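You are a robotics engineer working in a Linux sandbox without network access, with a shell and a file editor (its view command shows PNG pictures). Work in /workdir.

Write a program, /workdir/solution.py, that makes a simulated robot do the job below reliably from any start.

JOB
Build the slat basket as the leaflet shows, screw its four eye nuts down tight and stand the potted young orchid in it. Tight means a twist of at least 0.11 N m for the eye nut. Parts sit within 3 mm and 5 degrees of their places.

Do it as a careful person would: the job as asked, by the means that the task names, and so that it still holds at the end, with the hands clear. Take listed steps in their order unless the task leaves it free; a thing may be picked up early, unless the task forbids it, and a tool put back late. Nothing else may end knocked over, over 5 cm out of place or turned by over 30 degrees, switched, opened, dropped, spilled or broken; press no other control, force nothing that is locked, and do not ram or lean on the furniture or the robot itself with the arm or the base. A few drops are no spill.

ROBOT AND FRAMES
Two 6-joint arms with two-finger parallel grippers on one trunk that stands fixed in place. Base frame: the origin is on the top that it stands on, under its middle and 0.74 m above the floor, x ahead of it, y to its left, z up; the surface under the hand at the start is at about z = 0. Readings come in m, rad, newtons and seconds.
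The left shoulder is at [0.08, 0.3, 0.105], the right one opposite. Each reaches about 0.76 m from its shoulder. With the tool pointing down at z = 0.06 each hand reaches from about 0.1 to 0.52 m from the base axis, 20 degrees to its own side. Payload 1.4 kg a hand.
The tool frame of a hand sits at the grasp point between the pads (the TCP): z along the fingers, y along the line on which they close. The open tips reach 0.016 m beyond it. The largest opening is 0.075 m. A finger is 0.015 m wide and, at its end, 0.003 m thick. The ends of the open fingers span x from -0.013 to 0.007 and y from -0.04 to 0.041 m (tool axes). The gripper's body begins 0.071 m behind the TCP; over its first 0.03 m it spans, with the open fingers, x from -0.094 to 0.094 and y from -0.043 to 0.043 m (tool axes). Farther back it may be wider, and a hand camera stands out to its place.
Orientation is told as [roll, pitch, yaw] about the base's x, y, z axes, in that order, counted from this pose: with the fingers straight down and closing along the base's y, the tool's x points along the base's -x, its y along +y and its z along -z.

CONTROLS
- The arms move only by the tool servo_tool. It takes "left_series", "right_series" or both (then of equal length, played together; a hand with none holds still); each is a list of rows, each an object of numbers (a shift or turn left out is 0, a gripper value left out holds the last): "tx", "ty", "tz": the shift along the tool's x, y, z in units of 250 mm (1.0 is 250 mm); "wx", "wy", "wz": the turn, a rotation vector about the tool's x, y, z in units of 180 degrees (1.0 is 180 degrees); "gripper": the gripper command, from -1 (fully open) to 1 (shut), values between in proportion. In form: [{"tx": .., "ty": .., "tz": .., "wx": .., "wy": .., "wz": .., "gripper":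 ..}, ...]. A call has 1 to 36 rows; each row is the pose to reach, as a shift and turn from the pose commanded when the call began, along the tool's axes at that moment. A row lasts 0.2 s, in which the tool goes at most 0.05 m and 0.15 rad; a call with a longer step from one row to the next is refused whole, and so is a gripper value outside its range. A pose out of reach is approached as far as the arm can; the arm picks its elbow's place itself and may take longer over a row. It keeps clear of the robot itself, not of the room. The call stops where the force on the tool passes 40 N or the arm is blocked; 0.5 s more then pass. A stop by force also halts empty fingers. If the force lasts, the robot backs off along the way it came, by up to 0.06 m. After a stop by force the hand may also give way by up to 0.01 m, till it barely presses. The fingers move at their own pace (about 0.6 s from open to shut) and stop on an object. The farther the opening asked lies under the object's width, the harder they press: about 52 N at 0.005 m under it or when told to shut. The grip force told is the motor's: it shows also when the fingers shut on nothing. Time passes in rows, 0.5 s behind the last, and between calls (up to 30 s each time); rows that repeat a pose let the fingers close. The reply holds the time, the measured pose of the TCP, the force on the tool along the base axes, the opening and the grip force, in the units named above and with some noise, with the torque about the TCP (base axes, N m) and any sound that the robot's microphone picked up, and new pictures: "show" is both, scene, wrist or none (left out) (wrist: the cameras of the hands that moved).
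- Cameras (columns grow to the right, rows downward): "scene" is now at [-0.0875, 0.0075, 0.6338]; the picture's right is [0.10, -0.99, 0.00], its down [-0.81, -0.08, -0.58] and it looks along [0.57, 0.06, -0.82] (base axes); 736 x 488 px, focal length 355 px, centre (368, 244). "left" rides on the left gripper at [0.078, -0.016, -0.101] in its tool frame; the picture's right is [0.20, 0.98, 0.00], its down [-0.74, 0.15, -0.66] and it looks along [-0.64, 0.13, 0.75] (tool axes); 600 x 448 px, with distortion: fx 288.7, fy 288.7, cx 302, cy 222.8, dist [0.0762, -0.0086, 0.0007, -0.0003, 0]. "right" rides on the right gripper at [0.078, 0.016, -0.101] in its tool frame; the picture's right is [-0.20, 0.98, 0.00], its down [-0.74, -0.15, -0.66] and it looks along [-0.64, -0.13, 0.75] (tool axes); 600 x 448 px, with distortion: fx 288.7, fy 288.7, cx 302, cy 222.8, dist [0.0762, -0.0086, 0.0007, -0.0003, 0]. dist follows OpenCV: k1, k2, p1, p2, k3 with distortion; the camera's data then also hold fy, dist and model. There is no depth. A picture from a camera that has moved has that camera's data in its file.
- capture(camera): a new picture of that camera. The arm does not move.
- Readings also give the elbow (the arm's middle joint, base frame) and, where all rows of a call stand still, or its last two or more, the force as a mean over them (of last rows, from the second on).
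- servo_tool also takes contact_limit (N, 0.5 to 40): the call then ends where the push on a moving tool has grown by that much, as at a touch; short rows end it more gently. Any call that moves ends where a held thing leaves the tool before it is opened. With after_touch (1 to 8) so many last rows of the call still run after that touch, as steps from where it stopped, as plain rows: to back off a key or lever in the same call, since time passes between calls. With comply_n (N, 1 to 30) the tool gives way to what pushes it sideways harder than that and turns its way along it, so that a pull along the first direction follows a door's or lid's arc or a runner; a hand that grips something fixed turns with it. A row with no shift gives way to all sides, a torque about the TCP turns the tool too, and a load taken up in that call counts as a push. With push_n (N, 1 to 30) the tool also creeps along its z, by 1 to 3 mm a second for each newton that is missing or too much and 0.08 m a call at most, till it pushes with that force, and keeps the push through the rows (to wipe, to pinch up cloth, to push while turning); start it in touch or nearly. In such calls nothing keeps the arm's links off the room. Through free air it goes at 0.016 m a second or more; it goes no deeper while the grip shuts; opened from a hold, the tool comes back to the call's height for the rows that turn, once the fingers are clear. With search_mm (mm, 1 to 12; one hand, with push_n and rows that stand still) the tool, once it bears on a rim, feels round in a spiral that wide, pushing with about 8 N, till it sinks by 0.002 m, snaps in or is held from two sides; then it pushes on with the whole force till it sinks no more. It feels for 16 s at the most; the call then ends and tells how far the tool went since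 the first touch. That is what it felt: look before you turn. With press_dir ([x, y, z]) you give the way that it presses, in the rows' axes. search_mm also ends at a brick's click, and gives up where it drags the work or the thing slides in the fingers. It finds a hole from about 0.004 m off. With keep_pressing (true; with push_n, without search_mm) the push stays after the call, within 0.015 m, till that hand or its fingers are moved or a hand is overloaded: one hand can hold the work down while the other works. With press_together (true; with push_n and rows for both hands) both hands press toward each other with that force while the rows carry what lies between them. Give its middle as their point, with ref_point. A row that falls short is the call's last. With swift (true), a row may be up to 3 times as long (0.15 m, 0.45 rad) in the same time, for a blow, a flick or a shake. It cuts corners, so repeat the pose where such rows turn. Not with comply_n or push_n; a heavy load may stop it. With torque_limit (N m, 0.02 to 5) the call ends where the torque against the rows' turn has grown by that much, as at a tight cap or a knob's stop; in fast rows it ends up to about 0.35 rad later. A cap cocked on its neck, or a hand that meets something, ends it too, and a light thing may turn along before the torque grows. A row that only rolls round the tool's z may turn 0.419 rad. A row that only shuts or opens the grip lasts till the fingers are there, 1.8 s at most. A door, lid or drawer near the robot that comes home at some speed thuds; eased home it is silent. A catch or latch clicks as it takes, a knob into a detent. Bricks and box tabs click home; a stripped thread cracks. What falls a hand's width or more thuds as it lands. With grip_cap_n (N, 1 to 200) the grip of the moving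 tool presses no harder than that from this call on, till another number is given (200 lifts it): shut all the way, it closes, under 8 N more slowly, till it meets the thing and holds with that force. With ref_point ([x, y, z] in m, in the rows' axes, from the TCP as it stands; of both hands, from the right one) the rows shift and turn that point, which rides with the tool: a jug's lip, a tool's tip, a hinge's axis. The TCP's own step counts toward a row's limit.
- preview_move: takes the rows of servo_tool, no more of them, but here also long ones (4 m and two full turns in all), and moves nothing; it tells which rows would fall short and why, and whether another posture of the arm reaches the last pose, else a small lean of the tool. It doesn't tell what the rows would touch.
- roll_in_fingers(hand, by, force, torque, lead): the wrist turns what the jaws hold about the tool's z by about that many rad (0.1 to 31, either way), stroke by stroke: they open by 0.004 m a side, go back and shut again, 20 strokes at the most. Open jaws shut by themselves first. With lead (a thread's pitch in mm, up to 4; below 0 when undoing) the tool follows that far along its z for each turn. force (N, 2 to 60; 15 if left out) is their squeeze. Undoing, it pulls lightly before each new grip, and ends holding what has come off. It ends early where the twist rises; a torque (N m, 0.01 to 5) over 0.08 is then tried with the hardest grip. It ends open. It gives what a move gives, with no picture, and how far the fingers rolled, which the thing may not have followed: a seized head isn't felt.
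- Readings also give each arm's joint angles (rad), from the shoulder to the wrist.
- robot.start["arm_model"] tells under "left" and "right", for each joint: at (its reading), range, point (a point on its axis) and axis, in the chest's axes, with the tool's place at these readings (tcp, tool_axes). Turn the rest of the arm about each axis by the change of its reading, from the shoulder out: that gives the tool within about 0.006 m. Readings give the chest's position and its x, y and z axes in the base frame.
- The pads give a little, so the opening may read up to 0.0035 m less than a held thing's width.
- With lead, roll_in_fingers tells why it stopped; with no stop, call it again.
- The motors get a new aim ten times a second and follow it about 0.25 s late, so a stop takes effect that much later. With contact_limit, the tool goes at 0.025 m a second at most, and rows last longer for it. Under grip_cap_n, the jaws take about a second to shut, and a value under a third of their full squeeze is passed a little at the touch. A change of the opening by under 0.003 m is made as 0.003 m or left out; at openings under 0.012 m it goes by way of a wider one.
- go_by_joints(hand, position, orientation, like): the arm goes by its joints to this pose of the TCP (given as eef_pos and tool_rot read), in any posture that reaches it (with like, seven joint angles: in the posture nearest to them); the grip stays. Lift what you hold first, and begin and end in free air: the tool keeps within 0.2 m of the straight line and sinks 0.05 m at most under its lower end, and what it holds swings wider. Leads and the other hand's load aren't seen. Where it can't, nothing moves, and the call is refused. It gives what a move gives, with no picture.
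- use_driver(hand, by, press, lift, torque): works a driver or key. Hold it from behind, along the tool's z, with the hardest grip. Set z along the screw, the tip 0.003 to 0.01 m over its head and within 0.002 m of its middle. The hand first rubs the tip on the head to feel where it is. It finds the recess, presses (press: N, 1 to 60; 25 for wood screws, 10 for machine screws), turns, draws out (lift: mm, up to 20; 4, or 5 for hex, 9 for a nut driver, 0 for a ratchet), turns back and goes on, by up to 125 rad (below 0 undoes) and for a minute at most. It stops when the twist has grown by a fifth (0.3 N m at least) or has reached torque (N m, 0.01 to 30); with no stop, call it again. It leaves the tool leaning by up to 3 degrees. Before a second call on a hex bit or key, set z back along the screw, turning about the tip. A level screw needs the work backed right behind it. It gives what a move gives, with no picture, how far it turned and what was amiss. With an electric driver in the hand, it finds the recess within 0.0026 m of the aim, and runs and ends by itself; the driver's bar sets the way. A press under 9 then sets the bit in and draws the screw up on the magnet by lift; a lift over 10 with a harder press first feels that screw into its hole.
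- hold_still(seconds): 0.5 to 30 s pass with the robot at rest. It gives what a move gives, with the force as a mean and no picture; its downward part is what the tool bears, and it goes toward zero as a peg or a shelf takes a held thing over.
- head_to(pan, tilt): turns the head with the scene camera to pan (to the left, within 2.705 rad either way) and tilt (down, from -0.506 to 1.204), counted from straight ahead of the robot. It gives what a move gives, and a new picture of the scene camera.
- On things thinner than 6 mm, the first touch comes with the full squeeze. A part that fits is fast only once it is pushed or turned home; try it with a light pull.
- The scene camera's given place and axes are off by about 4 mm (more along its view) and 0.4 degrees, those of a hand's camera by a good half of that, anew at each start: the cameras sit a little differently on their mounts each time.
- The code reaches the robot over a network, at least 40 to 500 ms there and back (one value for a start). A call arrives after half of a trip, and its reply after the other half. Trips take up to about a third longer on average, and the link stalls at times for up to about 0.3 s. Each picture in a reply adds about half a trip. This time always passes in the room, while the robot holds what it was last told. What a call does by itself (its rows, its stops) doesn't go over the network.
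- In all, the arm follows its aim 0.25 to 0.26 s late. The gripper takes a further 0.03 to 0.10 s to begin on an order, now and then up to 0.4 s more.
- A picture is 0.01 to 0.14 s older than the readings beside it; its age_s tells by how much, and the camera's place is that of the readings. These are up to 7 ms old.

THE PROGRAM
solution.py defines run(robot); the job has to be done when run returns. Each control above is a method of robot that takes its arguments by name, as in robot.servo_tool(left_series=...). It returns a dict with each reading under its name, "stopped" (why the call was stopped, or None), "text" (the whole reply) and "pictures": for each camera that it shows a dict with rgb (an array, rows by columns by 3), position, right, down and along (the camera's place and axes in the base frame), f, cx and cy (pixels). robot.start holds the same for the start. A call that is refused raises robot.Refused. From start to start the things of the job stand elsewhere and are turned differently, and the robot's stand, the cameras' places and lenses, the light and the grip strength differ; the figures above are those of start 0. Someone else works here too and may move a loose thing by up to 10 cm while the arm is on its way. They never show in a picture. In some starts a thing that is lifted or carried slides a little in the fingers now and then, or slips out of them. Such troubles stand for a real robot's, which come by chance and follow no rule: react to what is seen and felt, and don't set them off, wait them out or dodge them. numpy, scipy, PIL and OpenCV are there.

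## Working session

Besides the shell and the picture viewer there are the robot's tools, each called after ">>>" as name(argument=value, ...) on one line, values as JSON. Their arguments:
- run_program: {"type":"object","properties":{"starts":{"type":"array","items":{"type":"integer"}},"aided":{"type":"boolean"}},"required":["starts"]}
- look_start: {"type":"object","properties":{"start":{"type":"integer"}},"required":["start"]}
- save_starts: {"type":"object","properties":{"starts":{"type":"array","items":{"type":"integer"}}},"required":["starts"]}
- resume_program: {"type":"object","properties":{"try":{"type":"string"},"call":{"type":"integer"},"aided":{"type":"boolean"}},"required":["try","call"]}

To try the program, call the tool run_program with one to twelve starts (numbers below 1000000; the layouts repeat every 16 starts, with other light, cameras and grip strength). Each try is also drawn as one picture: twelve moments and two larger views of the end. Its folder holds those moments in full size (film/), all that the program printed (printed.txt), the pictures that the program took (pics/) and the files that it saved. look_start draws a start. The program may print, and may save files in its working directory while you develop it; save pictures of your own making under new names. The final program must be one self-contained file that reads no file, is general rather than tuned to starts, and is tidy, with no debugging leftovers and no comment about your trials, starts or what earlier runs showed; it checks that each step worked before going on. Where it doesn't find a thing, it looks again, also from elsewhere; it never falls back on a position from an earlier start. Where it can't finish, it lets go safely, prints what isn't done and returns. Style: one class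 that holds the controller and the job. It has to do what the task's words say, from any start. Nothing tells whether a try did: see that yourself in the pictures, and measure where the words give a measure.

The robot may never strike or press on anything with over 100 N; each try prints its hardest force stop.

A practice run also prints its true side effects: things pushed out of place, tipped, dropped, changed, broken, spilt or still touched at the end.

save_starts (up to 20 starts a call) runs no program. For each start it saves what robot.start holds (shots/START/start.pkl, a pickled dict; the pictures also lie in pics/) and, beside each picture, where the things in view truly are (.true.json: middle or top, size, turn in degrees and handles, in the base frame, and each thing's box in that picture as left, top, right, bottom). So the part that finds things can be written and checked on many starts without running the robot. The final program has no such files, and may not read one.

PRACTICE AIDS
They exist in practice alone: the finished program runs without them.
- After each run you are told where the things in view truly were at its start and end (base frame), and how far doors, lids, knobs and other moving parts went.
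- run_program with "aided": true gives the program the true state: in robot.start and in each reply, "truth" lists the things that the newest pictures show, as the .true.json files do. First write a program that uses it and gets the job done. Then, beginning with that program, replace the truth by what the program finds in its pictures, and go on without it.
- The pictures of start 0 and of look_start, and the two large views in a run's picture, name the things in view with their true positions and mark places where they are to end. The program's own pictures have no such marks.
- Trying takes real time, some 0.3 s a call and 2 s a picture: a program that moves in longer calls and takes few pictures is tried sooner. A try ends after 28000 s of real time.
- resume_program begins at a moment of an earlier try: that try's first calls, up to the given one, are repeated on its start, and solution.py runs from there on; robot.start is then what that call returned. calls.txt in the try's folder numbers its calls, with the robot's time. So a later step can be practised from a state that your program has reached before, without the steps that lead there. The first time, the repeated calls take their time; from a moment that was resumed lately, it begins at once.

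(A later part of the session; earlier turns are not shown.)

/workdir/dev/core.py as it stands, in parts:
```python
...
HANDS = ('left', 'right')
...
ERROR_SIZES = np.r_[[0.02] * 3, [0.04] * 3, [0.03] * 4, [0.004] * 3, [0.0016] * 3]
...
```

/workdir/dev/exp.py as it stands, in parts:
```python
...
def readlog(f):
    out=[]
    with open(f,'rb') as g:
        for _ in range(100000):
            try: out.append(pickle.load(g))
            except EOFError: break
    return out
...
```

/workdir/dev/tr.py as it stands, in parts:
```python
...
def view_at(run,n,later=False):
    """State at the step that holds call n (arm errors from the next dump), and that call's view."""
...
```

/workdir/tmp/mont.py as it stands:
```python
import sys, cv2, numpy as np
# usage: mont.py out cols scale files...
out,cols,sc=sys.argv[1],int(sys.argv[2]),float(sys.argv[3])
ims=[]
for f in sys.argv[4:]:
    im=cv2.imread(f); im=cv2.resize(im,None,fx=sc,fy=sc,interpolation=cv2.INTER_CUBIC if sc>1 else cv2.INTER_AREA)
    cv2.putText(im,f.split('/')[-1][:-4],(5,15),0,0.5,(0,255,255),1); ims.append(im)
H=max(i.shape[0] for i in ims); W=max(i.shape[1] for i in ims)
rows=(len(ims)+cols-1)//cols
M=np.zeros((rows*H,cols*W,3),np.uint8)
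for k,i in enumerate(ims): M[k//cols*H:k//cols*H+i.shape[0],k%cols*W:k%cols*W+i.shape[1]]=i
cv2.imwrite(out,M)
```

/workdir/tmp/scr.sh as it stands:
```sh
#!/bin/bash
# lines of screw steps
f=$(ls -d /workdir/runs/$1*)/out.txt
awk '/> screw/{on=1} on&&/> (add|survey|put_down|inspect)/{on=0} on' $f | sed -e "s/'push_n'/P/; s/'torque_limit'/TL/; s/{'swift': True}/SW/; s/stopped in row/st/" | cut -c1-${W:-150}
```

```bash
cd /workdir; W=260 tmp/lg 030_start18 397 397 all | head -2; tmp/scr.sh 030_start20 | awk 'NR<8 || NR>28'; tmp/scr.sh 030_start21 | tail -32
```

```text
 397  988.0   . R 3  (265,-92,121 y-32 t0) F [-0.4, -0.7, 5.9] Tz 0.01 w 0.0046 ['stops so far: 1, the hardest at 40 N', 'stopped in row 2 (right hand): the force on the tool passed its limit at 40 N (the readings are from after the stop); the commanded pose i
 397  988.0   !! Refused row 3 steps farther than a row can; nothing moved
 211  514.5  > screw left
 212  518.8   . L 12 {P: 10, TL: 0.15} (144,52,128 y46 t1) F [0.7, -1.6, 10.6] Tz 0.07 w 0.005 
 213  521.8   . L 10 SW (149,54,126 y-135 t1) F [-0.2, -1.3, -0.4] Tz -0.02 w 0.038 
 214  523.2   . L 3  (149,56,126 y-135 t1) F [-0.1, 0.5, 0.1] Tz 0.0 w 0.005 
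 215  526.4   . L 12 {P: 10, TL: 0.15} (145,52,127 y45 t1) F [0.3, -0.2, 9.0] Tz 0.04 w 0.005 
 216  529.4   . L 10 SW (148,55,127 y-135 t1) F [0.4, -0.7, 1.2] Tz 0.0 w 0.038 
 217  530.7   . L 3  (148,56,127 y-135 t1) F [0.6, -0.2, 1.4] Tz 0.02 w 0.0047 
 239  588.2   . L 18 {P: 20, TL: 0.15} (145,56,121 y45 t1) F [0.4, -0.8, 18.4] Tz 0.03 w 0.0047 
 240  591.5   . L 10 SW (148,57,118 y-135 t1) F [0.2, -0.9, 0.0] Tz 0.0 w 0.0377 
 241  592.9   . L 3  (146,57,122 y-135 t1) F [-0.7, 1.7, 0.2] Tz 0.02 w 0.0047 
 242  597.3   . L 18 {P: 20, TL: 0.15} (144,56,120 y45 t1) F [-1.7, -1.1, 21.1] Tz 0.04 w 0.0047 
 243  600.2   . L 10 SW (148,56,118 y-135 t1) F [-0.4, -0.6, 0.6] Tz -0.01 w 0.0377 
 244  601.6   . L 3  (147,58,122 y-135 t1) F [0.0, -0.6, -2.9] Tz -0.01 w 0.0047 
 245  606.1   . L 18 {P: 20, TL: 0.15} (144,56,120 y46 t1) F [-0.4, -0.7, 17.7] Tz 0.1 w 0.0047 
 246  609.1   . L 10 SW (147,55,117 y-135 t1) F [0.3, 0.0, 0.7] Tz -0.02 w 0.0377 
 247  610.5   . L 3  (147,58,121 y-135 t0) F [-1.1, 0.5, -0.9] Tz 0.0 w 0.0047 
 248  612.4   . L 18 {P: 20, TL: 0.15} (145,59,119 y-157 t1) F [1.9, 0.4, 5.3] Tz -0.07 w 0.0047 ['st 5 (left hand): the torque grew by the amount ask
 249  615.0   . L 9 {P: 24} (145,58,116 y-162 t1) F [2.9, 3.0, 21.6] Tz 0.14 w 0.0047 
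 250  617.5   . L 9 {P: 24} (145,58,115 y-168 t1) F [4.4, 2.7, 24.0] Tz 0.19 w 0.0047 
 251  620.1   . L 9 {P: 24} (145,58,115 y-175 t1) F [4.1, 1.9, 23.9] Tz 0.22 w 0.0047 
 252  621.9   . L 2 SW (143,70,119 y-177 t4) F [3.6, 3.9, 20.4] Tz 0.08 w 0.0372 
 284  690.7  > screw left
 285  695.5   . L 12 {P: 10, TL: 0.15} (250,60,125 y60 t1) F [0.4, -2.0, 10.6] Tz 0.0 w 0.0047 
 286  698.5   . L 10 SW (250,58,124 y-121 t0) F [0.9, -1.3, -0.2] Tz 0.03 w 0.0377 
 287  699.9   . L 3  (249,59,124 y-120 t0) F [1.0, -0.9, 3.2] Tz -0.05 w 0.0047 
 288  703.1   . L 12 {P: 10, TL: 0.15} (249,59,124 y60 t1) F [-0.9, -0.4, 8.4] Tz 0.03 w 0.0047 
 289  706.1   . L 10 SW (248,59,124 y-120 t0) F [0.3, -0.4, -0.9] Tz -0.01 w 0.0377 
 290  707.4   . L 3  (248,59,124 y-120 t0) F [0.9, -0.2, 1.7] Tz -0.03 w 0.0047 
 291  710.8   . L 12 {P: 20, TL: 0.15} (250,60,123 y60 t1) F [-0.2, -1.9, 20.9] Tz 0.0 w 0.005 
 292  713.8   . L 10 SW (249,59,121 y-121 t0) F [0.9, -1.3, 0.3] Tz 0.0 w 0.0377 
 293  715.2   . L 3  (249,60,122 y-120 t0) F [-0.9, -0.2, 0.4] Tz 0.0 w 0.0047 
 294  718.4   . L 12 {P: 20, TL: 0.15} (250,60,121 y60 t1) F [0.3, -1.4, 20.4] Tz 0.01 w 0.005 
 295  721.4   . L 10 SW (250,59,119 y-120 t0) F [0.9, -0.7, 0.3] Tz -0.02 w 0.0377 
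 296  722.7   . L 3  (249,59,123 y-120 t0) F [-0.9, 0.5, 1.0] Tz -0.01 w 0.0047 
 297  725.9   . L 12 {P: 20, TL: 0.15} (250,61,121 y60 t1) F [1.1, -1.9, 19.9] Tz 0.01 w 0.005 
 298  729.1   . L 10 SW (249,59,118 y-120 t0) F [1.0, 0.5, -0.7] Tz 0.0 w 0.038 
 299  730.5   . L 3  (248,60,122 y-120 t0) F [-0.6, -0.4, 0.5] Tz 0.02 w 0.0047 
 300  733.8   . L 12 {P: 20, TL: 0.15} (250,63,120 y60 t1) F [-1.1, -1.1, 20.8] Tz -0.01 w 0.005 
 301  736.8   . L 10 SW (250,59,117 y-120 t0) F [0.9, -0.9, 0.5] Tz 0.0 w 0.038 
 302  737.9   . L 3  (249,59,122 y-120 t1) F [0.2, 1.5, -0.1] Tz 0.0 w 0.005 ['stops so far: 1, the hardest at 40 N', 'st 2 (left hand): the force on 
 303  741.2   . L 12 {P: 20, TL: 0.15} (252,63,120 y59 t1) F [0.9, -1.8, 18.9] Tz 0.04 w 0.005 ['stops so far: 1, the hardest at 40 N']
 304  744.2   . L 10 SW (249,60,117 y-121 t0) F [0.2, 0.6, 0.4] Tz 0.01 w 0.038 ['stops so far: 1, the hardest at 40 N']
 305  745.6   . L 3  (248,59,121 y-120 t0) F [0.9, -0.5, -0.1] Tz -0.03 w 0.0047 ['stops so far: 1, the hardest at 40 N']
 306  748.7   . L 12 {P: 20, TL: 0.15} (250,63,120 y60 t1) F [2.0, -3.1, 17.6] Tz 0.06 w 0.005 ['stops so far: 1, the hardest at 40 N']
 307  752.1   . L 10 SW (248,59,116 y-120 t0) F [0.9, -0.4, 0.9] Tz 0.01 w 0.038 ['stops so far: 1, the hardest at 40 N']
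 308  753.5   . L 3  (249,59,122 y-120 t0) F [-0.7, 0.3, -0.3] Tz -0.02 w 0.0047 ['stops so far: 1, the hardest at 40 N']
 309  756.7   . L 12 {P: 20, TL: 0.15} (252,64,119 y60 t2) F [0.9, -2.9, 19.5] Tz 0.03 w 0.005 ['stops so far: 1, the hardest at 40 N']
 310  759.7   . L 10 SW (249,59,115 y-121 t0) F [1.5, -1.0, 0.9] Tz -0.04 w 0.038 ['stops so far: 1, the hardest at 40 N']
 311  761.0   . L 3  (250,60,120 y-120 t1) F [1.2, 0.5, -0.1] Tz -0.05 w 0.005 ['stops so far: 1, the hardest at 40 N']
 312  765.5   . L 18 {P: 20, TL: 0.15} (252,64,119 y60 t1) F [1.5, -2.3, 19.0] Tz 0.06 w 0.005 ['stops so far: 1, the hardest at 40 N']
 313  768.6   . L 10 SW (249,59,116 y-120 t0) F [1.9, -1.2, 1.0] Tz -0.02 w 0.038 ['stops so far: 1, the hardest at 40 N']
 314  770.0   . L 3  (250,60,120 y-120 t0) F [-0.5, 1.0, -0.1] Tz -0.01 w 0.0047 ['stops so far: 1, the hardest at 40 N']
 315  774.5   . L 18 {P: 20, TL: 0.15} (252,65,118 y60 t1) F [0.6, -2.0, 21.0] Tz 0.0 w 0.005 ['stops so far: 1, the hardest at 40 N']
 316  777.4   . L 10 SW (250,61,115 y-120 t0) F [1.6, -1.1, 0.9] Tz -0.02 w 0.038 ['stops so far: 1, the hardest at 40 N']
 317  778.8   . L 3  (248,59,119 y-120 t0) F [1.9, 1.5, -0.1] Tz -0.05 w 0.0047 ['stops so far: 1, the hardest at 40 N']
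 318  783.2   . L 18 {P: 20, TL: 0.15} (252,64,118 y60 t2) F [1.5, 0.3, 18.7] Tz 0.04 w 0.005 ['stops so far: 1, the hardest at 40 N']
 319  786.1   . L 10 SW (249,58,113 y-120 t0) F [1.0, -1.4, 0.5] Tz -0.05 w 0.038 ['stops so far: 1, the hardest at 40 N']
 320  787.5   . L 3  (250,61,118 y-120 t1) F [-1.4, 0.6, -3.7] Tz 0.0 w 0.0155 ['stops so far: 1, the hardest at 40 N']
 320  787.5   !! Setback the nut is not in the fingers
Setback: the nut is not in the fingers.
 321  789.1 . L 3  (250,60,119 y-120 t0) F [-0.4, -0.3, -1.3] Tz -0.03 w 0.0215 ['stops so far: 1, the hardest at 40 N']
 224  597.4   . L 18 {P: 20, TL: 0.15} (192,72,119 y46 t1) F [-1.6, -1.1, 17.8] Tz 0.04 w 0.0049 
 225  600.5   . L 10 SW (190,68,117 y-135 t0) F [0.8, -0.6, -0.1] Tz 0.0 w 0.0377 
 226  602.0   . L 3  (189,69,120 y-135 t0) F [1.8, 1.1, 4.2] Tz 0.05 w 0.0049 
 227  606.6   . L 18 {P: 20, TL: 0.15} (192,71,119 y46 t1) F [-0.1, -1.6, 18.0] Tz 0.09 w 0.0049 
 228  609.8   . L 10 SW (190,68,117 y-135 t0) F [0.0, 0.1, 1.1] Tz -0.01 w 0.038 
 229  611.3   . L 3  (189,68,119 y-134 t0) F [1.0, 0.4, 4.3] Tz 0.05 w 0.0049 
 230  613.5   . L 18 {P: 20, TL: 0.15} (187,69,119 y-156 t1) F [0.5, -1.2, 3.7] Tz -0.05 w 0.0049 ['st 5 (left hand): the torque grew by the amount as
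 231  616.2   . L 9 {P: 24} (186,71,116 y-161 t1) F [4.0, 1.8, 25.0] Tz 0.18 w 0.0049 
 232  619.0   . L 9 {P: 24} (185,70,117 y-169 t1) F [4.1, 0.6, 24.5] Tz 0.07 w 0.0049 
 233  620.6   . L 15 {P: 20, TL: 0.15} (185,69,119 y-170 t2) F [2.2, 0.1, 4.0] Tz -0.1 w 0.0049 ['st 4 (left hand): the torque grew by the amount aske
 234  623.4   . L 9 {P: 24} (184,69,117 y-175 t1) F [2.4, 0.3, 23.9] Tz 0.1 w 0.0049 
 235  625.6   . L 15 {P: 20, TL: 0.15} (180,68,119 y160 t3) F [1.4, -0.5, 4.8] Tz -0.03 w 0.0049 ['st 6 (left hand): the torque grew by the amount ask
 236  628.3   . L 9 {P: 24} (179,68,118 y156 t3) F [1.2, -1.8, 24.4] Tz 0.12 w 0.0049 
 237  631.1   . L 9 {P: 24} (178,69,117 y149 t3) F [0.4, -2.3, 23.3] Tz 0.0 w 0.0049 
 238  633.9   . L 11 {P: 20, TL: 0.15} (173,75,120 y106 t4) F [-0.1, -1.1, 1.7] Tz 0.03 w 0.0049 ['st 8 (left hand): the torque grew by the amount ask
 239  636.6   . L 9 {P: 24} (175,77,118 y101 t4) F [-1.8, -3.0, 25.7] Tz 0.07 w 0.0049 
 240  638.3   . L 7 {P: 20, TL: 0.15} (172,78,120 y100 t4) F [-1.4, 1.2, 0.7] Tz -0.03 w 0.0049 ['st 4 (left hand): the torque grew by the amount aske
 241  641.0   . L 9 {P: 24} (174,78,118 y96 t4) F [-2.1, -3.0, 25.7] Tz 0.28 w 0.0049 
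 242  642.5   . L 2 SW (183,79,118 y94 t3) F [0.0, -0.1, 12.2] Tz 0.01 w 0.038 
 362  898.1  > screw left
 363  903.4   . L 12 {P: 10, TL: 0.15} (178,-46,126 y40 t0) F [0.5, 0.7, 8.0] Tz 0.03 w 0.0049 
 364  906.8   . L 10 SW (177,-46,124 y-140 t0) F [1.1, -1.7, 1.4] Tz 0.02 w 0.0377 
 365  908.4   . L 3  (177,-46,125 y-140 t0) F [0.3, 0.5, 0.2] Tz -0.03 w 0.0049 
 366  911.7   . L 12 {P: 10, TL: 0.15} (178,-46,124 y40 t1) F [1.8, -2.8, 11.8] Tz 0.02 w 0.0049 
 367  915.0   . L 10 SW (176,-45,120 y-140 t0) F [0.5, -0.8, 0.4] Tz 0.0 w 0.0377 
 368  916.6   . L 3  (177,-46,125 y-140 t1) F [-1.0, -0.4, -0.4] Tz -0.03 w 0.0049 
 369  919.9   . L 12 {P: 20, TL: 0.15} (178,-46,123 y40 t1) F [0.1, -1.9, 19.7] Tz 0.02 w 0.0049 
 370  923.0   . L 10 SW (178,-47,117 y-140 t0) F [0.0, 0.6, 0.0] Tz -0.03 w 0.038 
 371  924.6   . L 3  (179,-47,123 y-140 t0) F [-0.4, 0.4, -4.3] Tz 0.0 w 0.0157 
 371  924.6   !! Setback the nut is not in the fingers
Setback: the nut is not in the fingers.
 372  926.7 . L 3  (179,-48,123 y-140 t1) F [0.1, 0.5, -0.5] Tz 0.03 w 0.0215 
```

```bash
cd /workdir; ls runs/030_start21 | grep -v -e '^v0' -e '^st0'; cat runs/030_start21/printed.txt | cut -c1-300 | head -40; python3 - <<'E'
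import sys; sys.path.insert(0,'dev')
from exp import readlog
L=readlog('runs/030_start21/log.pkl')
for e in L:
    if e[0] in (192,193,243,244,245,246) and e[3].get('truth'):
        print(e[0]); 
        for t in e[3]['truth']:
            if 'nut' in t['name'] or 'floor' in t['name']: print('  ',{k:v for k,v in t.items() if k not in('box',)})
E
```

```text
calls.txt
film
film.png
log.pkl
out.txt
pics
printed.txt
solution.py
calls 417 sim 1125 real 1187 left {'orchid': 1, 'dark slat': 0, 'pale slat': 0, 'nut': 3}
271 compare: the basket is not where it was seen
371 screw: the nut is not in the fingers
383 take: the nut is not where it was seen
394 take: the nut is not where it was seen
405 take: the nut is not where it was seen
416 take: the nut is not where it was seen
192
   {'name': 'slat basket floor', 'centre': [0.232, 0.005, 0.049], 'size': [0.134, 0.134, 0.097], 'yaw': -104.0, 'tilt': 0, 'foot_top_z': [0.0, 0.097]}
   {'name': 'eye nut', 'centre': [0.194, 0.067, 0.113], 'size': [0.028, 0.017, 0.037], 'yaw': 46.0, 'tilt': 0, 'foot_top_z': [0.095, 0.131]}
   {'name': 'eye nut', 'centre': [0.318, 0.332, 0.006], 'size': [0.028, 0.017, 0.037], 'yaw': 142.0, 'tilt': 103, 'foot_top_z': [-0.006, 0.018]}
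   {'name': 'eye nut', 'centre': [0.267, -0.203, 0.006], 'size': [0.028, 0.017, 0.037], 'yaw': -75.0, 'tilt': 103, 'foot_top_z': [-0.006, 0.018]}
   {'name': 'eye nut', 'centre': [0.43, -0.176, 0.006], 'size': [0.028, 0.017, 0.037], 'yaw': 76.0, 'tilt': 103, 'foot_top_z': [-0.006, 0.018]}
193
   {'name': 'slat basket floor', 'centre': [0.232, 0.005, 0.049], 'size': [0.134, 0.134, 0.097], 'yaw': -104.0, 'tilt': 0, 'foot_top_z': [0.0, 0.097]}
   {'name': 'eye nut', 'centre': [0.194, 0.067, 0.113], 'size': [0.028, 0.017, 0.037], 'yaw': 46.0, 'tilt': 0, 'foot_top_z': [0.095, 0.131]}
   {'name': 'eye nut', 'centre': [0.318, 0.332, 0.006], 'size': [0.028, 0.017, 0.037], 'yaw': 142.0, 'tilt': 103, 'foot_top_z': [-0.006, 0.018]}
   {'name': 'eye nut', 'centre': [0.267, -0.203, 0.006], 'size': [0.028, 0.017, 0.037], 'yaw': -75.0, 'tilt': 103, 'foot_top_z': [-0.006, 0.018]}
   {'name': 'eye nut', 'centre': [0.43, -0.176, 0.006], 'size': [0.028, 0.017, 0.037], 'yaw': 76.0, 'tilt': 103, 'foot_top_z': [-0.006, 0.018]}
243
   {'name': 'slat basket floor', 'centre': [0.12, 0.024, 0.049], 'size': [0.134, 0.134, 0.097], 'yaw': 178.0, 'tilt': 0, 'foot_top_z': [0.0, 0.097]}
   {'name': 'eye nut', 'centre': [0.175, 0.073, 0.108], 'size': [0.028, 0.017, 0.037], 'yaw': -84.0, 'tilt': 0, 'foot_top_z': [0.09, 0.126]}
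   {'name': 'eye nut', 'centre': [0.318, 0.332, 0.006], 'size': [0.028, 0.017, 0.037], 'yaw': 142.0, 'tilt': 103, 'foot_top_z': [-0.006, 0.018]}
   {'name': 'eye nut', 'centre': [0.267, -0.203, 0.006], 'size': [0.028, 0.017, 0.037], 'yaw': -75.0, 'tilt': 103, 'foot_top_z': [-0.006, 0.018]}
   {'name': 'eye nut', 'centre': [0.43, -0.176, 0.006], 'size': [0.028, 0.017, 0.037], 'yaw': 76.0, 'tilt': 103, 'foot_top_z': [-0.006, 0.018]}
244
   {'name': 'slat basket floor', 'centre': [0.12, 0.024, 0.049], 'size': [0.134, 0.134, 0.097], 'yaw': 178.0, 'tilt': 0, 'foot_top_z': [0.0, 0.097]}
   {'name': 'eye nut', 'centre': [0.175, 0.073, 0.108], 'size': [0.028, 0.017, 0.037], 'yaw': -84.0, 'tilt': 0, 'foot_top_z': [0.09, 0.126]}
   {'name': 'eye nut', 'centre': [0.318, 0.332, 0.006], 'size': [0.028, 0.017, 0.037], 'yaw': 142.0, 'tilt': 103, 'foot_top_z': [-0.006, 0.018]}
   {'name': 'eye nut', 'centre': [0.267, -0.203, 0.006], 'size': [0.028, 0.017, 0.037], 'yaw': -75.0, 'tilt': 103, 'foot_top_z': [-0.006, 0.018]}
   {'name': 'eye nut', 'centre': [0.43, -0.176, 0.006], 'size': [0.028, 0.017, 0.037], 'yaw': 76.0, 'tilt': 103, 'foot_top_z': [-0.006, 0.018]}
245
   {'name': 'slat basket floor', 'centre': [0.12, 0.024, 0.049], 'size': [0.134, 0.134, 0.097], 'yaw': 178.0, 'tilt': 0, 'foot_top_z': [0.0, 0.097]}
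   {'name': 'eye nut', 'centre': [0.175, 0.073, 0.108], 'size': [0.028, 0.017, 0.037], 'yaw': -84.0, 'tilt': 0, 'foot_top_z': [0.09, 0.126]}
   {'name': 'eye nut', 'centre': [0.318, 0.332, 0.006], 'size': [0.028, 0.017, 0.037], 'yaw': 142.0, 'tilt': 103, 'foot_top_z': [-0.006, 0.018]}
   {'name': 'eye nut', 'centre': [0.267, -0.203, 0.006], 'size': [0.028, 0.017, 0.037], 'yaw': -75.0, 'tilt': 103, 'foot_top_z': [-0.006, 0.018]}
   {'name': 'eye nut', 'centre': [0.43, -0.176, 0.006], 'size': [0.028, 0.017, 0.037], 'yaw': 76.0, 'tilt': 103, 'foot_top_z': [-0.006, 0.018]}
246
   {'name': 'slat basket floor', 'centre': [0.12, 0.024, 0.049], 'size': [0.134, 0.134, 0.097], 'yaw': 178.0, 'tilt': 0, 'foot_top_z': [0.0, 0.097]}
   {'name': 'eye nut', 'centre': [0.175, 0.073, 0.108], 'size': [0.028, 0.017, 0.037], 'yaw': -84.0, 'tilt': 0, 'foot_top_z': [0.09, 0.126]}
   {'name': 'eye nut', 'centre': [0.318, 0.332, 0.006], 'size': [0.028, 0.017, 0.037], 'yaw': 142.0, 'tilt': 103, 'foot_top_z': [-0.006, 0.018]}
   {'name': 'eye nut', 'centre': [0.267, -0.203, 0.006], 'size': [0.028, 0.017, 0.037], 'yaw': -75.0, 'tilt': 103, 'foot_top_z': [-0.006, 0.018]}
   {'name': 'eye nut', 'centre': [0.43, -0.176, 0.006], 'size': [0.028, 0.017, 0.037], 'yaw': 76.0, 'tilt': 103, 'foot_top_z': [-0.006, 0.018]}
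```

```bash
cd /workdir; W=230 tmp/lg 030_start20 8 24 all
```

```text
   8   55.8   . L 10  (348,189,145 y128 t20) F [0.4, 0.0, 0.2] Tz -0.01 w 0.075 
   8   55.8   sight floor n445 e0.82 c0.94 s0.2(386,140,0 y99 t0) moved [ 0.1 -0.   0.4] TRUE d(1.2,-0.4) z49.0 yaw-80 tilt0
   8   55.8  > choose_grip [pale slat(207,32,8 y128 t0)]
   8   55.8  < choose_grip [left pale slat(207,32,8 y128 t0) 25] cpu 0.1
   8   55.8  > take left pale slat(207,32,8 y128 t0) 25
   9   59.4   . L 9  (203,37,55 y128 t20) F [0.1, 0.0, 0.2] Tz 0.01 w 0.036 
   9   59.4   sight pale slat n67 e0.96 c0.94 s6.4(207,29,10 y128 t0) moved [-0.2 -2.4  2.8] TRUE d(-2.2,-0.6) z8.0 yaw128 tilt0
   9   59.4   holes 0.8117377
   9   59.4   > grasp left pale slat(207,29,10 y128 t0) 25
  10   61.9    . L 3  (203,34,35 y128 t20) F [0.4, 0.5, 0.7] Tz 0.07 w 0.036 
  10   61.9    > lower left (203,34,23 y128 t20) 0 0.1200 8
  11   63.3     . L 3 {'contact_limit': 8} (203,35,25 y128 t20) F [0.0, -0.3, 0.6] Tz -0.01 w 0.036 
  11   63.3    < lower 0.0012 cpu 0.0
  12   64.9    . L 3 {'grip_cap_n': 200} (203,35,24 y128 t20) F [-0.5, 0.0, 0.4] Tz 0.0 w 0.015 
  13   66.3    . L 3  (203,35,57 y128 t20) F [0.5, 1.1, -1.3] Tz -0.03 w 0.015 
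  13   66.3    sight_load True [0.  0.  0.9] [-1.2  0.7  0. ]
  13   66.3  < take True cpu 1.6
  13   66.3  > put_down left
  13   66.3   > choose_spot left
  13   66.3   < choose_spot [pale slat (410,-88,0 y136 t0) (410,-88,8 y136 t0)] cpu 0.4
  13   66.3   > lay left (410,-88,8 y136 t0)
  14   69.5    . L 7  (403,-82,53 y138 t20) F [-0.7, 1.5, -0.1] Tz 0.01 w 0.015 
  14   69.5    sight_load True [-0.  -0.1 -0.1] [-0.1  0.1  0.1]
  15   71.5    . L 3  (404,-82,28 y137 t20) F [-0.5, 0.4, 0.4] Tz 0.03 w 0.015 
  15   71.5    > lower left (404,-83,21 y137 t20) 0.0050 0.0400 3
  16   73.3     . L 7 {'contact_limit': 3} (405,-84,27 y137 t20) F [-2.0, 0.6, 0.9] Tz 0.02 w 0.015 ["stopped in row 5 (left hand): the force on the tool changed by as much as was asked; the commanded pose now lies on the row's li
  17   74.7     . L 7 {'contact_limit': 3} (405,-85,27 y137 t20) F [-0.7, 0.9, -0.9] Tz -0.01 w 0.015 ["stopped in row 3 (left hand): the force on the tool changed by as much as was asked; the commanded pose now lies on the row's 
  17   74.7    < lower 0.0058 cpu 0.1
  17   74.7    !! Setback something lies under the pale slat
  17   74.7 > put_down left
  17   74.7  > choose_spot left
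  17   74.7  < choose_spot [pale slat (410,-88,0 y136 t0) (410,-88,8 y136 t0)] cpu 0.6
  17   74.7  > lay left (410,-88,8 y136 t0)
  18   76.6   . L 2  (404,-83,48 y137 t20) F [0.2, 0.8, -0.1] Tz 0.0 w 0.015 
  18   76.6   sight_load True [-0.  -0.3 -0.2] [-0.   0.  -0.1]
  19   78.7   . L 3  (403,-84,31 y137 t19) F [1.0, 0.2, 0.4] Tz 0.02 w 0.015 
  19   78.7   > lower left (404,-83,21 y137 t20) 0.0050 0.0400 3
  20   80.6    . L 9 {'contact_limit': 3} (404,-84,27 y137 t20) F [-0.4, 0.6, -0.6] Tz -0.01 w 0.015 ["stopped in row 6 (left hand): the force on the tool changed by as much as was asked; the commanded pose now lies on the row's l
  21   81.8    . L 7 {'contact_limit': 3} (404,-85,27 y137 t20) F [-0.6, 0.7, 0.3] Tz 0.0 w 0.015 ["stopped in row 2 (left hand): the force on the tool changed by as much as was asked; the commanded pose now lies on the row's line
  21   81.8   < lower 0.0062 cpu 0.0
  21   81.8   !! Setback something lies under the pale slat
  21   81.8 > put_down left
  21   81.8  > choose_spot left
  21   81.8  < choose_spot [pale slat (410,-88,0 y136 t0) (410,-88,8 y136 t0)] cpu 0.4
  21   81.8  > lay left (410,-88,8 y136 t0)
  22   83.5   . L 2  (403,-83,51 y137 t19) F [2.0, -2.2, -0.5] Tz -0.02 w 0.015 
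  22   83.5   sight_load True [-0. -0. -0.] [-0.  0.  0.]
  23   85.5   . L 3  (403,-83,28 y137 t19) F [0.6, -0.6, 0.8] Tz 0.05 w 0.015 
  23   85.5   > lower left (404,-83,21 y137 t19) 0.0050 0.0400 3
  24   86.7    . L 7 {'contact_limit': 3} (404,-84,27 y137 t20) F [1.0, -1.9, 0.5] Tz 0.01 w 0.015 ["stopped in row 3 (left hand): the force on the tool changed by as much as was asked; the commanded pose now lies on the row's lin
```

```bash
cd /workdir; W=170 tmp/lg 030_start18 98 137 | grep -v -e '> lower' -e '> compare' | tail -60
```

```text
  99  295.0    < lower 0.0084 cpu 0.0
 100  296.3     sight_load True [ 0. -0. -0.] [ 0. -0. -0.]
 100  296.3     sight floor n270 e0.89 c0.82 s3.0(214,-31,2 y91 t0) moved [-0.2 -0.1  1.8] TRUE d(-2.5,10.1) z49.0 yaw90 tilt0
 100  296.3    < compare [(214,-31,2 y91 t0) (-1,-53,104 y-0 t0)] cpu 1.5
 106  306.1    < lower 0.0081 cpu 0.0
 107  307.4     sight_load True [-0.  -0.1 -0. ] [ 0.  0. -0.]
 107  307.4     sight floor n270 e0.88 c0.82 s2.4(214,-31,2 y91 t0) moved [-0.1  0.1  1.6] TRUE d(-2.7,10.2) z49.0 yaw90 tilt0
 107  307.4    < compare [(214,-31,2 y91 t0) (-1,-53,104 y-0 t0)] cpu 1.1
 111  314.3    < lower 0.0088 cpu 0.0
 112  315.6     sight_load True [-0. -0.  0.] [ 0. -0. -0.]
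 112  315.6     sight floor n269 e0.88 c0.82 s3.1(214,-31,2 y91 t0) moved [-0.6  0.3  1.8] TRUE d(-3.3,10.5) z49.0 yaw90 tilt0
 112  315.6    < compare [(214,-31,2 y91 t0) (-1,-52,104 y0 t0)] cpu 1.3
 115  321.7    < lower 0.0088 cpu 0.0
 116  322.9     sight_load True [ 0. -0. -0.] [ 0.  0. -0.]
 116  322.9     sight floor n268 e0.89 c0.85 s2.6(214,-31,2 y91 t0) moved [ 0.5 -0.3  1.7] TRUE d(-2.8,10.2) z49.0 yaw90 tilt0
 116  322.9    < compare [(214,-31,2 y91 t0) (-1,-52,104 y-0 t0)] cpu 1.1
 122  332.2    < lower 0.0086 cpu 0.0
 123  333.4     sight_load True [-0.  -0.1 -0. ] [-0. -0.  0.]
 123  333.4     sight floor n273 e0.89 c0.82 s3.1(215,-31,2 y91 t0) moved [ 0.8 -0.1  1.8] TRUE d(-2.0,10.0) z49.0 yaw90 tilt0
 123  333.4    < compare [(215,-31,2 y91 t0) (-1,-53,104 y0 t0)] cpu 1.2
 128  342.0    < lower 0.0084 cpu 0.0
 129  343.1     sight_load True [-0.  0.  0.] [ 0.   0.  -0.1]
 129  343.1     sight floor n272 e0.89 c0.82 s3.5(214,-30,2 y91 t0) moved [-1.4  0.8  1.9] TRUE d(-3.5,10.8) z49.0 yaw90 tilt0
 129  343.1    < compare [(214,-30,2 y91 t0) (-2,-53,104 y-0 t0)] cpu 1.2
 134  351.9    < lower 0.0082 cpu 0.0
 135  353.1     sight_load True [-0.  -0.1 -0. ] [ 0.  0. -0.]
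 135  353.1     sight floor n272 e0.89 c0.84 s3.0(214,-30,2 y91 t0) moved [ 0.7 -0.1  1.7] TRUE d(-2.8,10.7) z49.0 yaw90 tilt0
 135  353.1    < compare [(214,-30,2 y91 t0) (-2,-51,104 y0 t0)] cpu 1.3
 136  355.8   !! Setback the slat does not go onto the rods
 136  355.8 > put_down right
 136  355.8  > choose_spot right
 136  355.8  < choose_spot [pale slat (343,-146,0 y43 t0) (343,-146,8 y43 t0)] cpu 0.2
 136  355.8  > lay right (343,-146,8 y43 t0)
 137  359.4   sight_load True [-0.   0.1  0. ] [ 0.1  0.1 -0.2]
```

```bash
cd /workdir; W=170 tmp/lg 030_start18 80 94 | grep -v -e '> lower' -e '> compare' | head -30; ls runs/030_start18 | grep -e v008 -e v009 -e v0100; ls runs/030_start20 | grep -e v001
```

```text
  80  254.1    < lower -0.0003 cpu 0.1
  81  255.3     sight_load True [0.  0.2 0. ] [-0.1  0.   0.1]
  81  255.3     sight floor n327 e0.84 c0.84 s5.7(214,-28,1 y90 t1) moved [-0.3 -0.1  1.1] TRUE d(-2.9,11.5) z49.0 yaw90 tilt0
  81  255.3    < compare [(214,-28,1 y90 t1) (0,51,95 y-180 t0)] cpu 1.1
  81  255.3   < onto_rods (214,-28,1 y90 t1) cpu 5.5
  82  259.3   < lower 0.0004 cpu 0.0
  83  260.9 > add pale slat
  83  260.9  > choose_grip [pale slat(512,-550,8 y149 t0) pale slat(171,-202,8 y94 t0) pale slat(466,-448,8 y2 t0)]
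  83  260.9  < choose_grip [right pale slat(466,-448,8 y2 t0) 10] cpu 0.3
  83  260.9  > take right pale slat(466,-448,8 y2 t0) 10
  84  266.1   sight pale slat n67 e1.00 c0.97 s1.1(473,-448,8 y3 t0) moved [7.2 0.3 0.9] TRUE d(0.3,11.8) z8.0 yaw-178 tilt0
  84  266.1   holes 0.69639283
  84  266.1   > grasp right pale slat(473,-448,8 y3 t0) 10
  86  270.2    < lower 0.0006 cpu 0.0
  88  273.6    sight_load True [-0.  -0.3  0.2] [-0.6 -0.4 -0. ]
  88  273.6  < take True cpu 1.2
  88  273.6  > choose_way right pale slat
  88  273.6  < choose_way [[1 -1] (0,-52,52 y-0 t0)] cpu 0.0
  88  273.6  > thread_slat right [1 -1] (0,-52,52 y-0 t0)
  88  273.6   > onto_rods right (0,-52,8 y-0 t0) [-0.052   0.     -0.0075  0.052   0.     -0.0075] 0.0930 8
  89  278.7     sight_load True [0. 0. 0.] [-0.  -0.1  0.1]
  89  278.7     sight floor n259 e0.88 c0.83 s4.6(214,-31,2 y91 t0) moved [-0.1 -2.1  2.2] TRUE d(-3.1,10.4) z49.0 yaw90 tilt0
  89  278.7    < compare [(214,-31,2 y91 t0) (1,-52,113 y-0 t0)] cpu 1.5
  93  286.1    < lower 0.0078 cpu 0.0
  94  287.2     sight_load True [-0. -0. -0.] [ 0. -0. -0.]
  94  287.2     sight floor n267 e0.90 c0.82 s3.8(215,-31,2 y90 t0) moved [ 0.7 -0.2  1.8] TRUE d(-2.3,10.2) z49.0 yaw90 tilt0
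  94  287.2    < compare [(215,-31,2 y90 t0) (-0,-52,103 y0 t0)] cpu 0.9
v0081_floor.jpg
v0081_load.jpg
v0084_slat.jpg
v0088_load.jpg
v0089_floor.jpg
v0089_load.jpg
v0094_floor.jpg
v0094_load.jpg
v0100_floor.jpg
v0100_load.jpg
v0013_load.jpg
v0014_load.jpg
v0018_load.jpg
```

```bash
cd /workdir; python3 tmp/mont.py tmp/o.png 2 0.9 runs/030_start18/v0084_slat.jpg runs/030_start18/v0100_floor.jpg runs/030_start20/v0009_slat.jpg runs/030_start20/v0018_load.jpg
```

```text
(no output)
```

View /workdir/tmp/o.png

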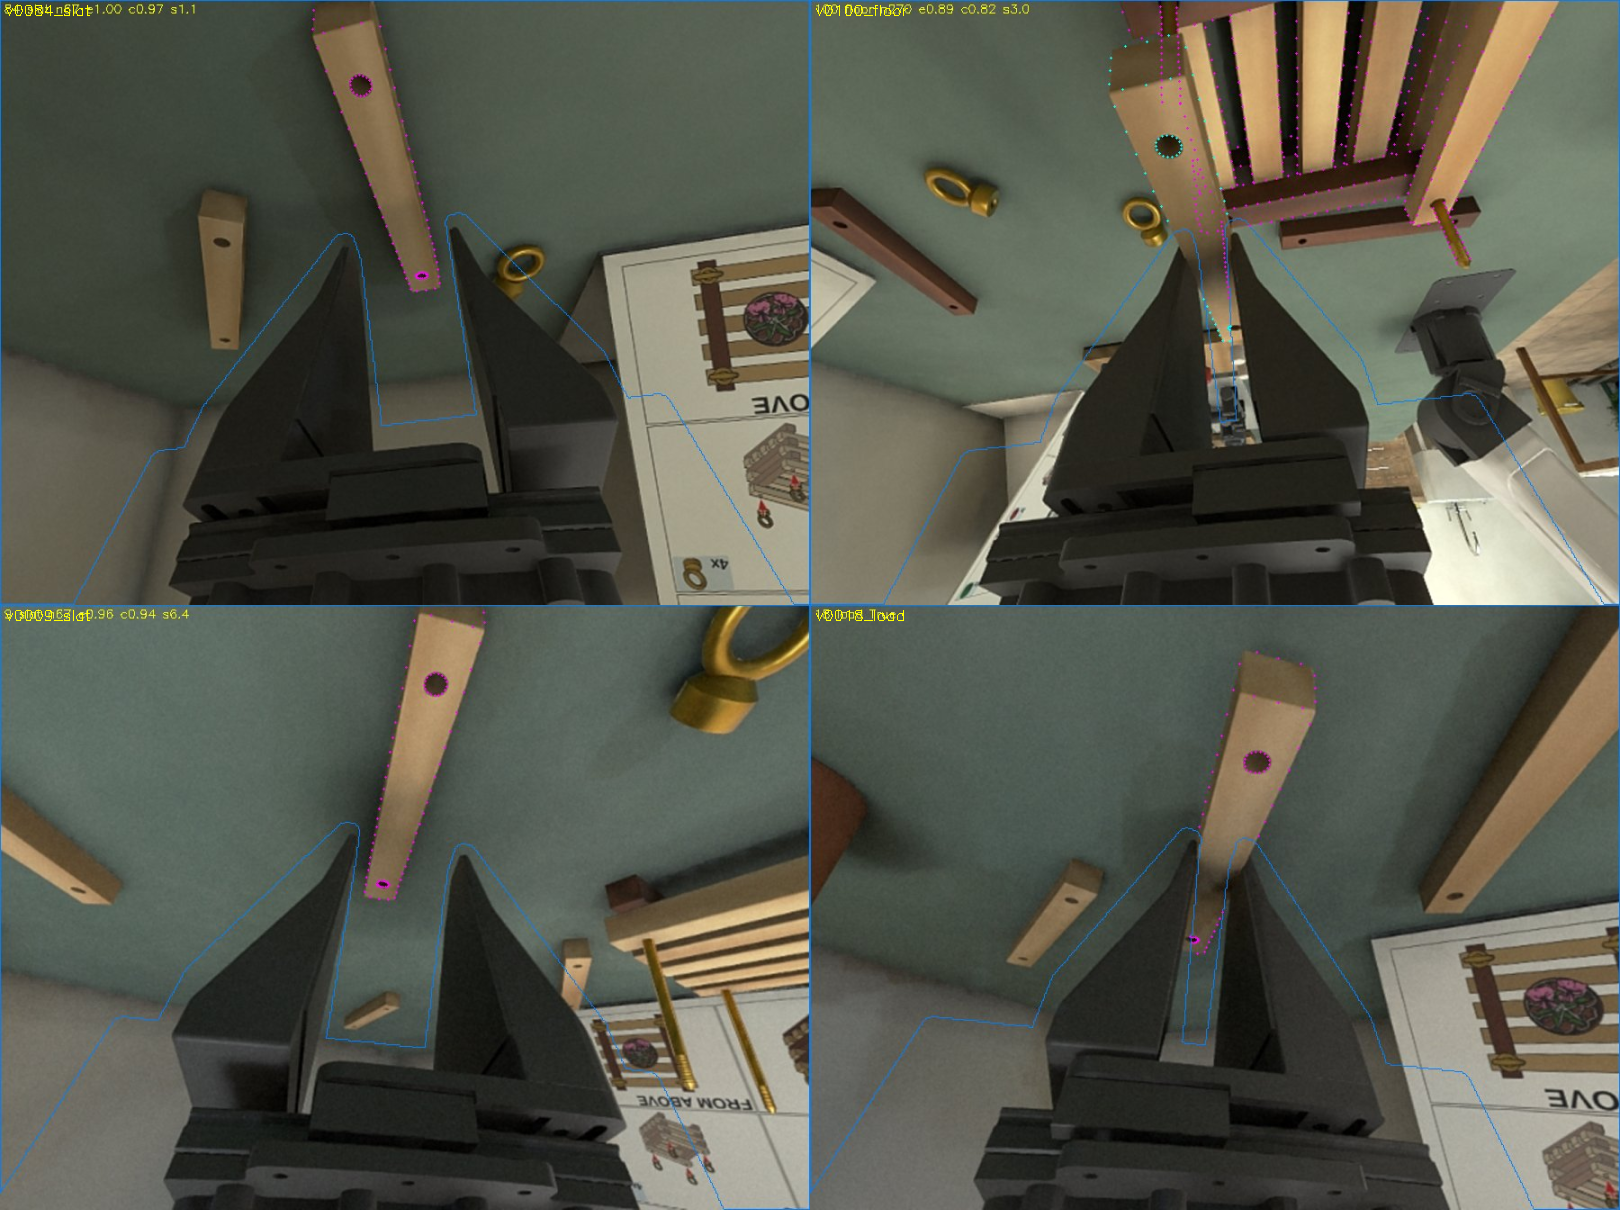

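```bash
cd /workdir; cat dev/dbg.py | head -50; cat > tmp/t1.py <<'E'
import sys; sys.path.insert(0,'dev')
from tr import *
s,v=view_at('030_start18',100)
for h in HANDS: print(h,(s.arms[h].errors/ERROR_SIZES).round(1), np.degrees(s.arms[h].errors[10:13]).round(2),np.sqrt(np.diag(s.arms[h].doubt))[[5,10,11,12,13,14,15]].round(4))
im=cv2.imread('runs/030_start18/v0100_floor.jpg')[130:450,300:600]
raw=cv2.resize(v.rgb.astype(np.uint8)[:,:,::-1],None,fx=1.5,fy=1.5,interpolation=cv2.INTER_CUBIC)[130:450,300:600]
cv2.imwrite('tmp/o.png',cv2.resize(np.hstack([im,raw]),None,fx=2.6,fy=2.6,interpolation=cv2.INTER_CUBIC))
E
python3 tmp/t1.py
```

```text
import os; os.environ.setdefault('OMP_NUM_THREADS','1'); os.environ.setdefault('OPENBLAS_NUM_THREADS','1')
from core import *
import json, pickle
np.set_printoptions(suppress=True,linewidth=170,precision=4)
def load(f):
    d=json.load(open(f[:-4]+'.json')); d['rgb']=cv2.imread(f)[:,:,::-1].copy(); return d
def draw(view,items,scale=2,box=None,text=None):
    im=cv2.resize(np.clip(view.rgb[:,:,::-1],0,255).astype(np.uint8),None,fx=scale,fy=scale,interpolation=cv2.INTER_CUBIC)
    cs,_=cv2.findContours(cv2.resize(view.open,None,fx=scale,fy=scale,interpolation=cv2.INTER_NEAREST),cv2.RETR_LIST,cv2.CHAIN_APPROX_SIMPLE); cv2.drawContours(im,cs,-1,(255,128,0),1)
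    for k,(shape,pose) in enumerate(items):
        P=place(pose,outline(shape,place(inv(pose),view.pose[:3,3]))[0])
        if len(P)==0: continue
        P=P[in_sight(view,P)] 
        for u in project(view,P): cv2.circle(im,tuple(np.round((u+0.5)*scale-0.5).astype(int)),1,[(255,0,255),(255,255,0),(0,0,255)][k%3],-1)
    if box is not None:
        x,y,w,h=[int(v*scale) for v in box]; im=cv2.copyMakeBorder(im,h,h,w,w,0)[y+h:y+2*h,x+w:x+2*w].copy()
    if text: cv2.putText(im,text,(4,14),0,0.45,(0,255,255),1)
    return im
def grid(ims,cols,out='/workdir/tmp/o.png'):
    H=max(i.shape[0] for i in ims); W=max(i.shape[1] for i in ims); M=np.zeros(((len(ims)+cols-1)//cols*H,cols*W,3),np.uint8)
    for k,i in enumerate(ims): M[k//cols*H:k//cols*H+i.shape[0],k%cols*W:k%cols*W+i.shape[1]]=i
    cv2.imwrite(out,M)
def show(fit): return 'none' if fit is None else 'n%d e%.2f c%.2f s%.1f'%(fit.count,fit.edges,fit.colour,fit.surprise)
left [-0.1  0.2 -0.2  0.6  1.4 -0.1  1.1  0.7  0.6  0.2 -1.1 -0.3 -0.1 -2.6  0.7 -0.2] [-0.25 -0.06 -0.03] [0.0055 0.0017 0.0017 0.0038 0.0005 0.0006 0.0009]
right [ 0.1 -0.2  0.1 -0.7  0.4 -0.2 -0.   0.3  0.3  0.   0.3 -0.2 -0.5 -0.7  1.5 -2.4] [ 0.06 -0.06 -0.1 ] [0.0047 0.0012 0.0013 0.0038 0.0003 0.0005 0.0008]
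```

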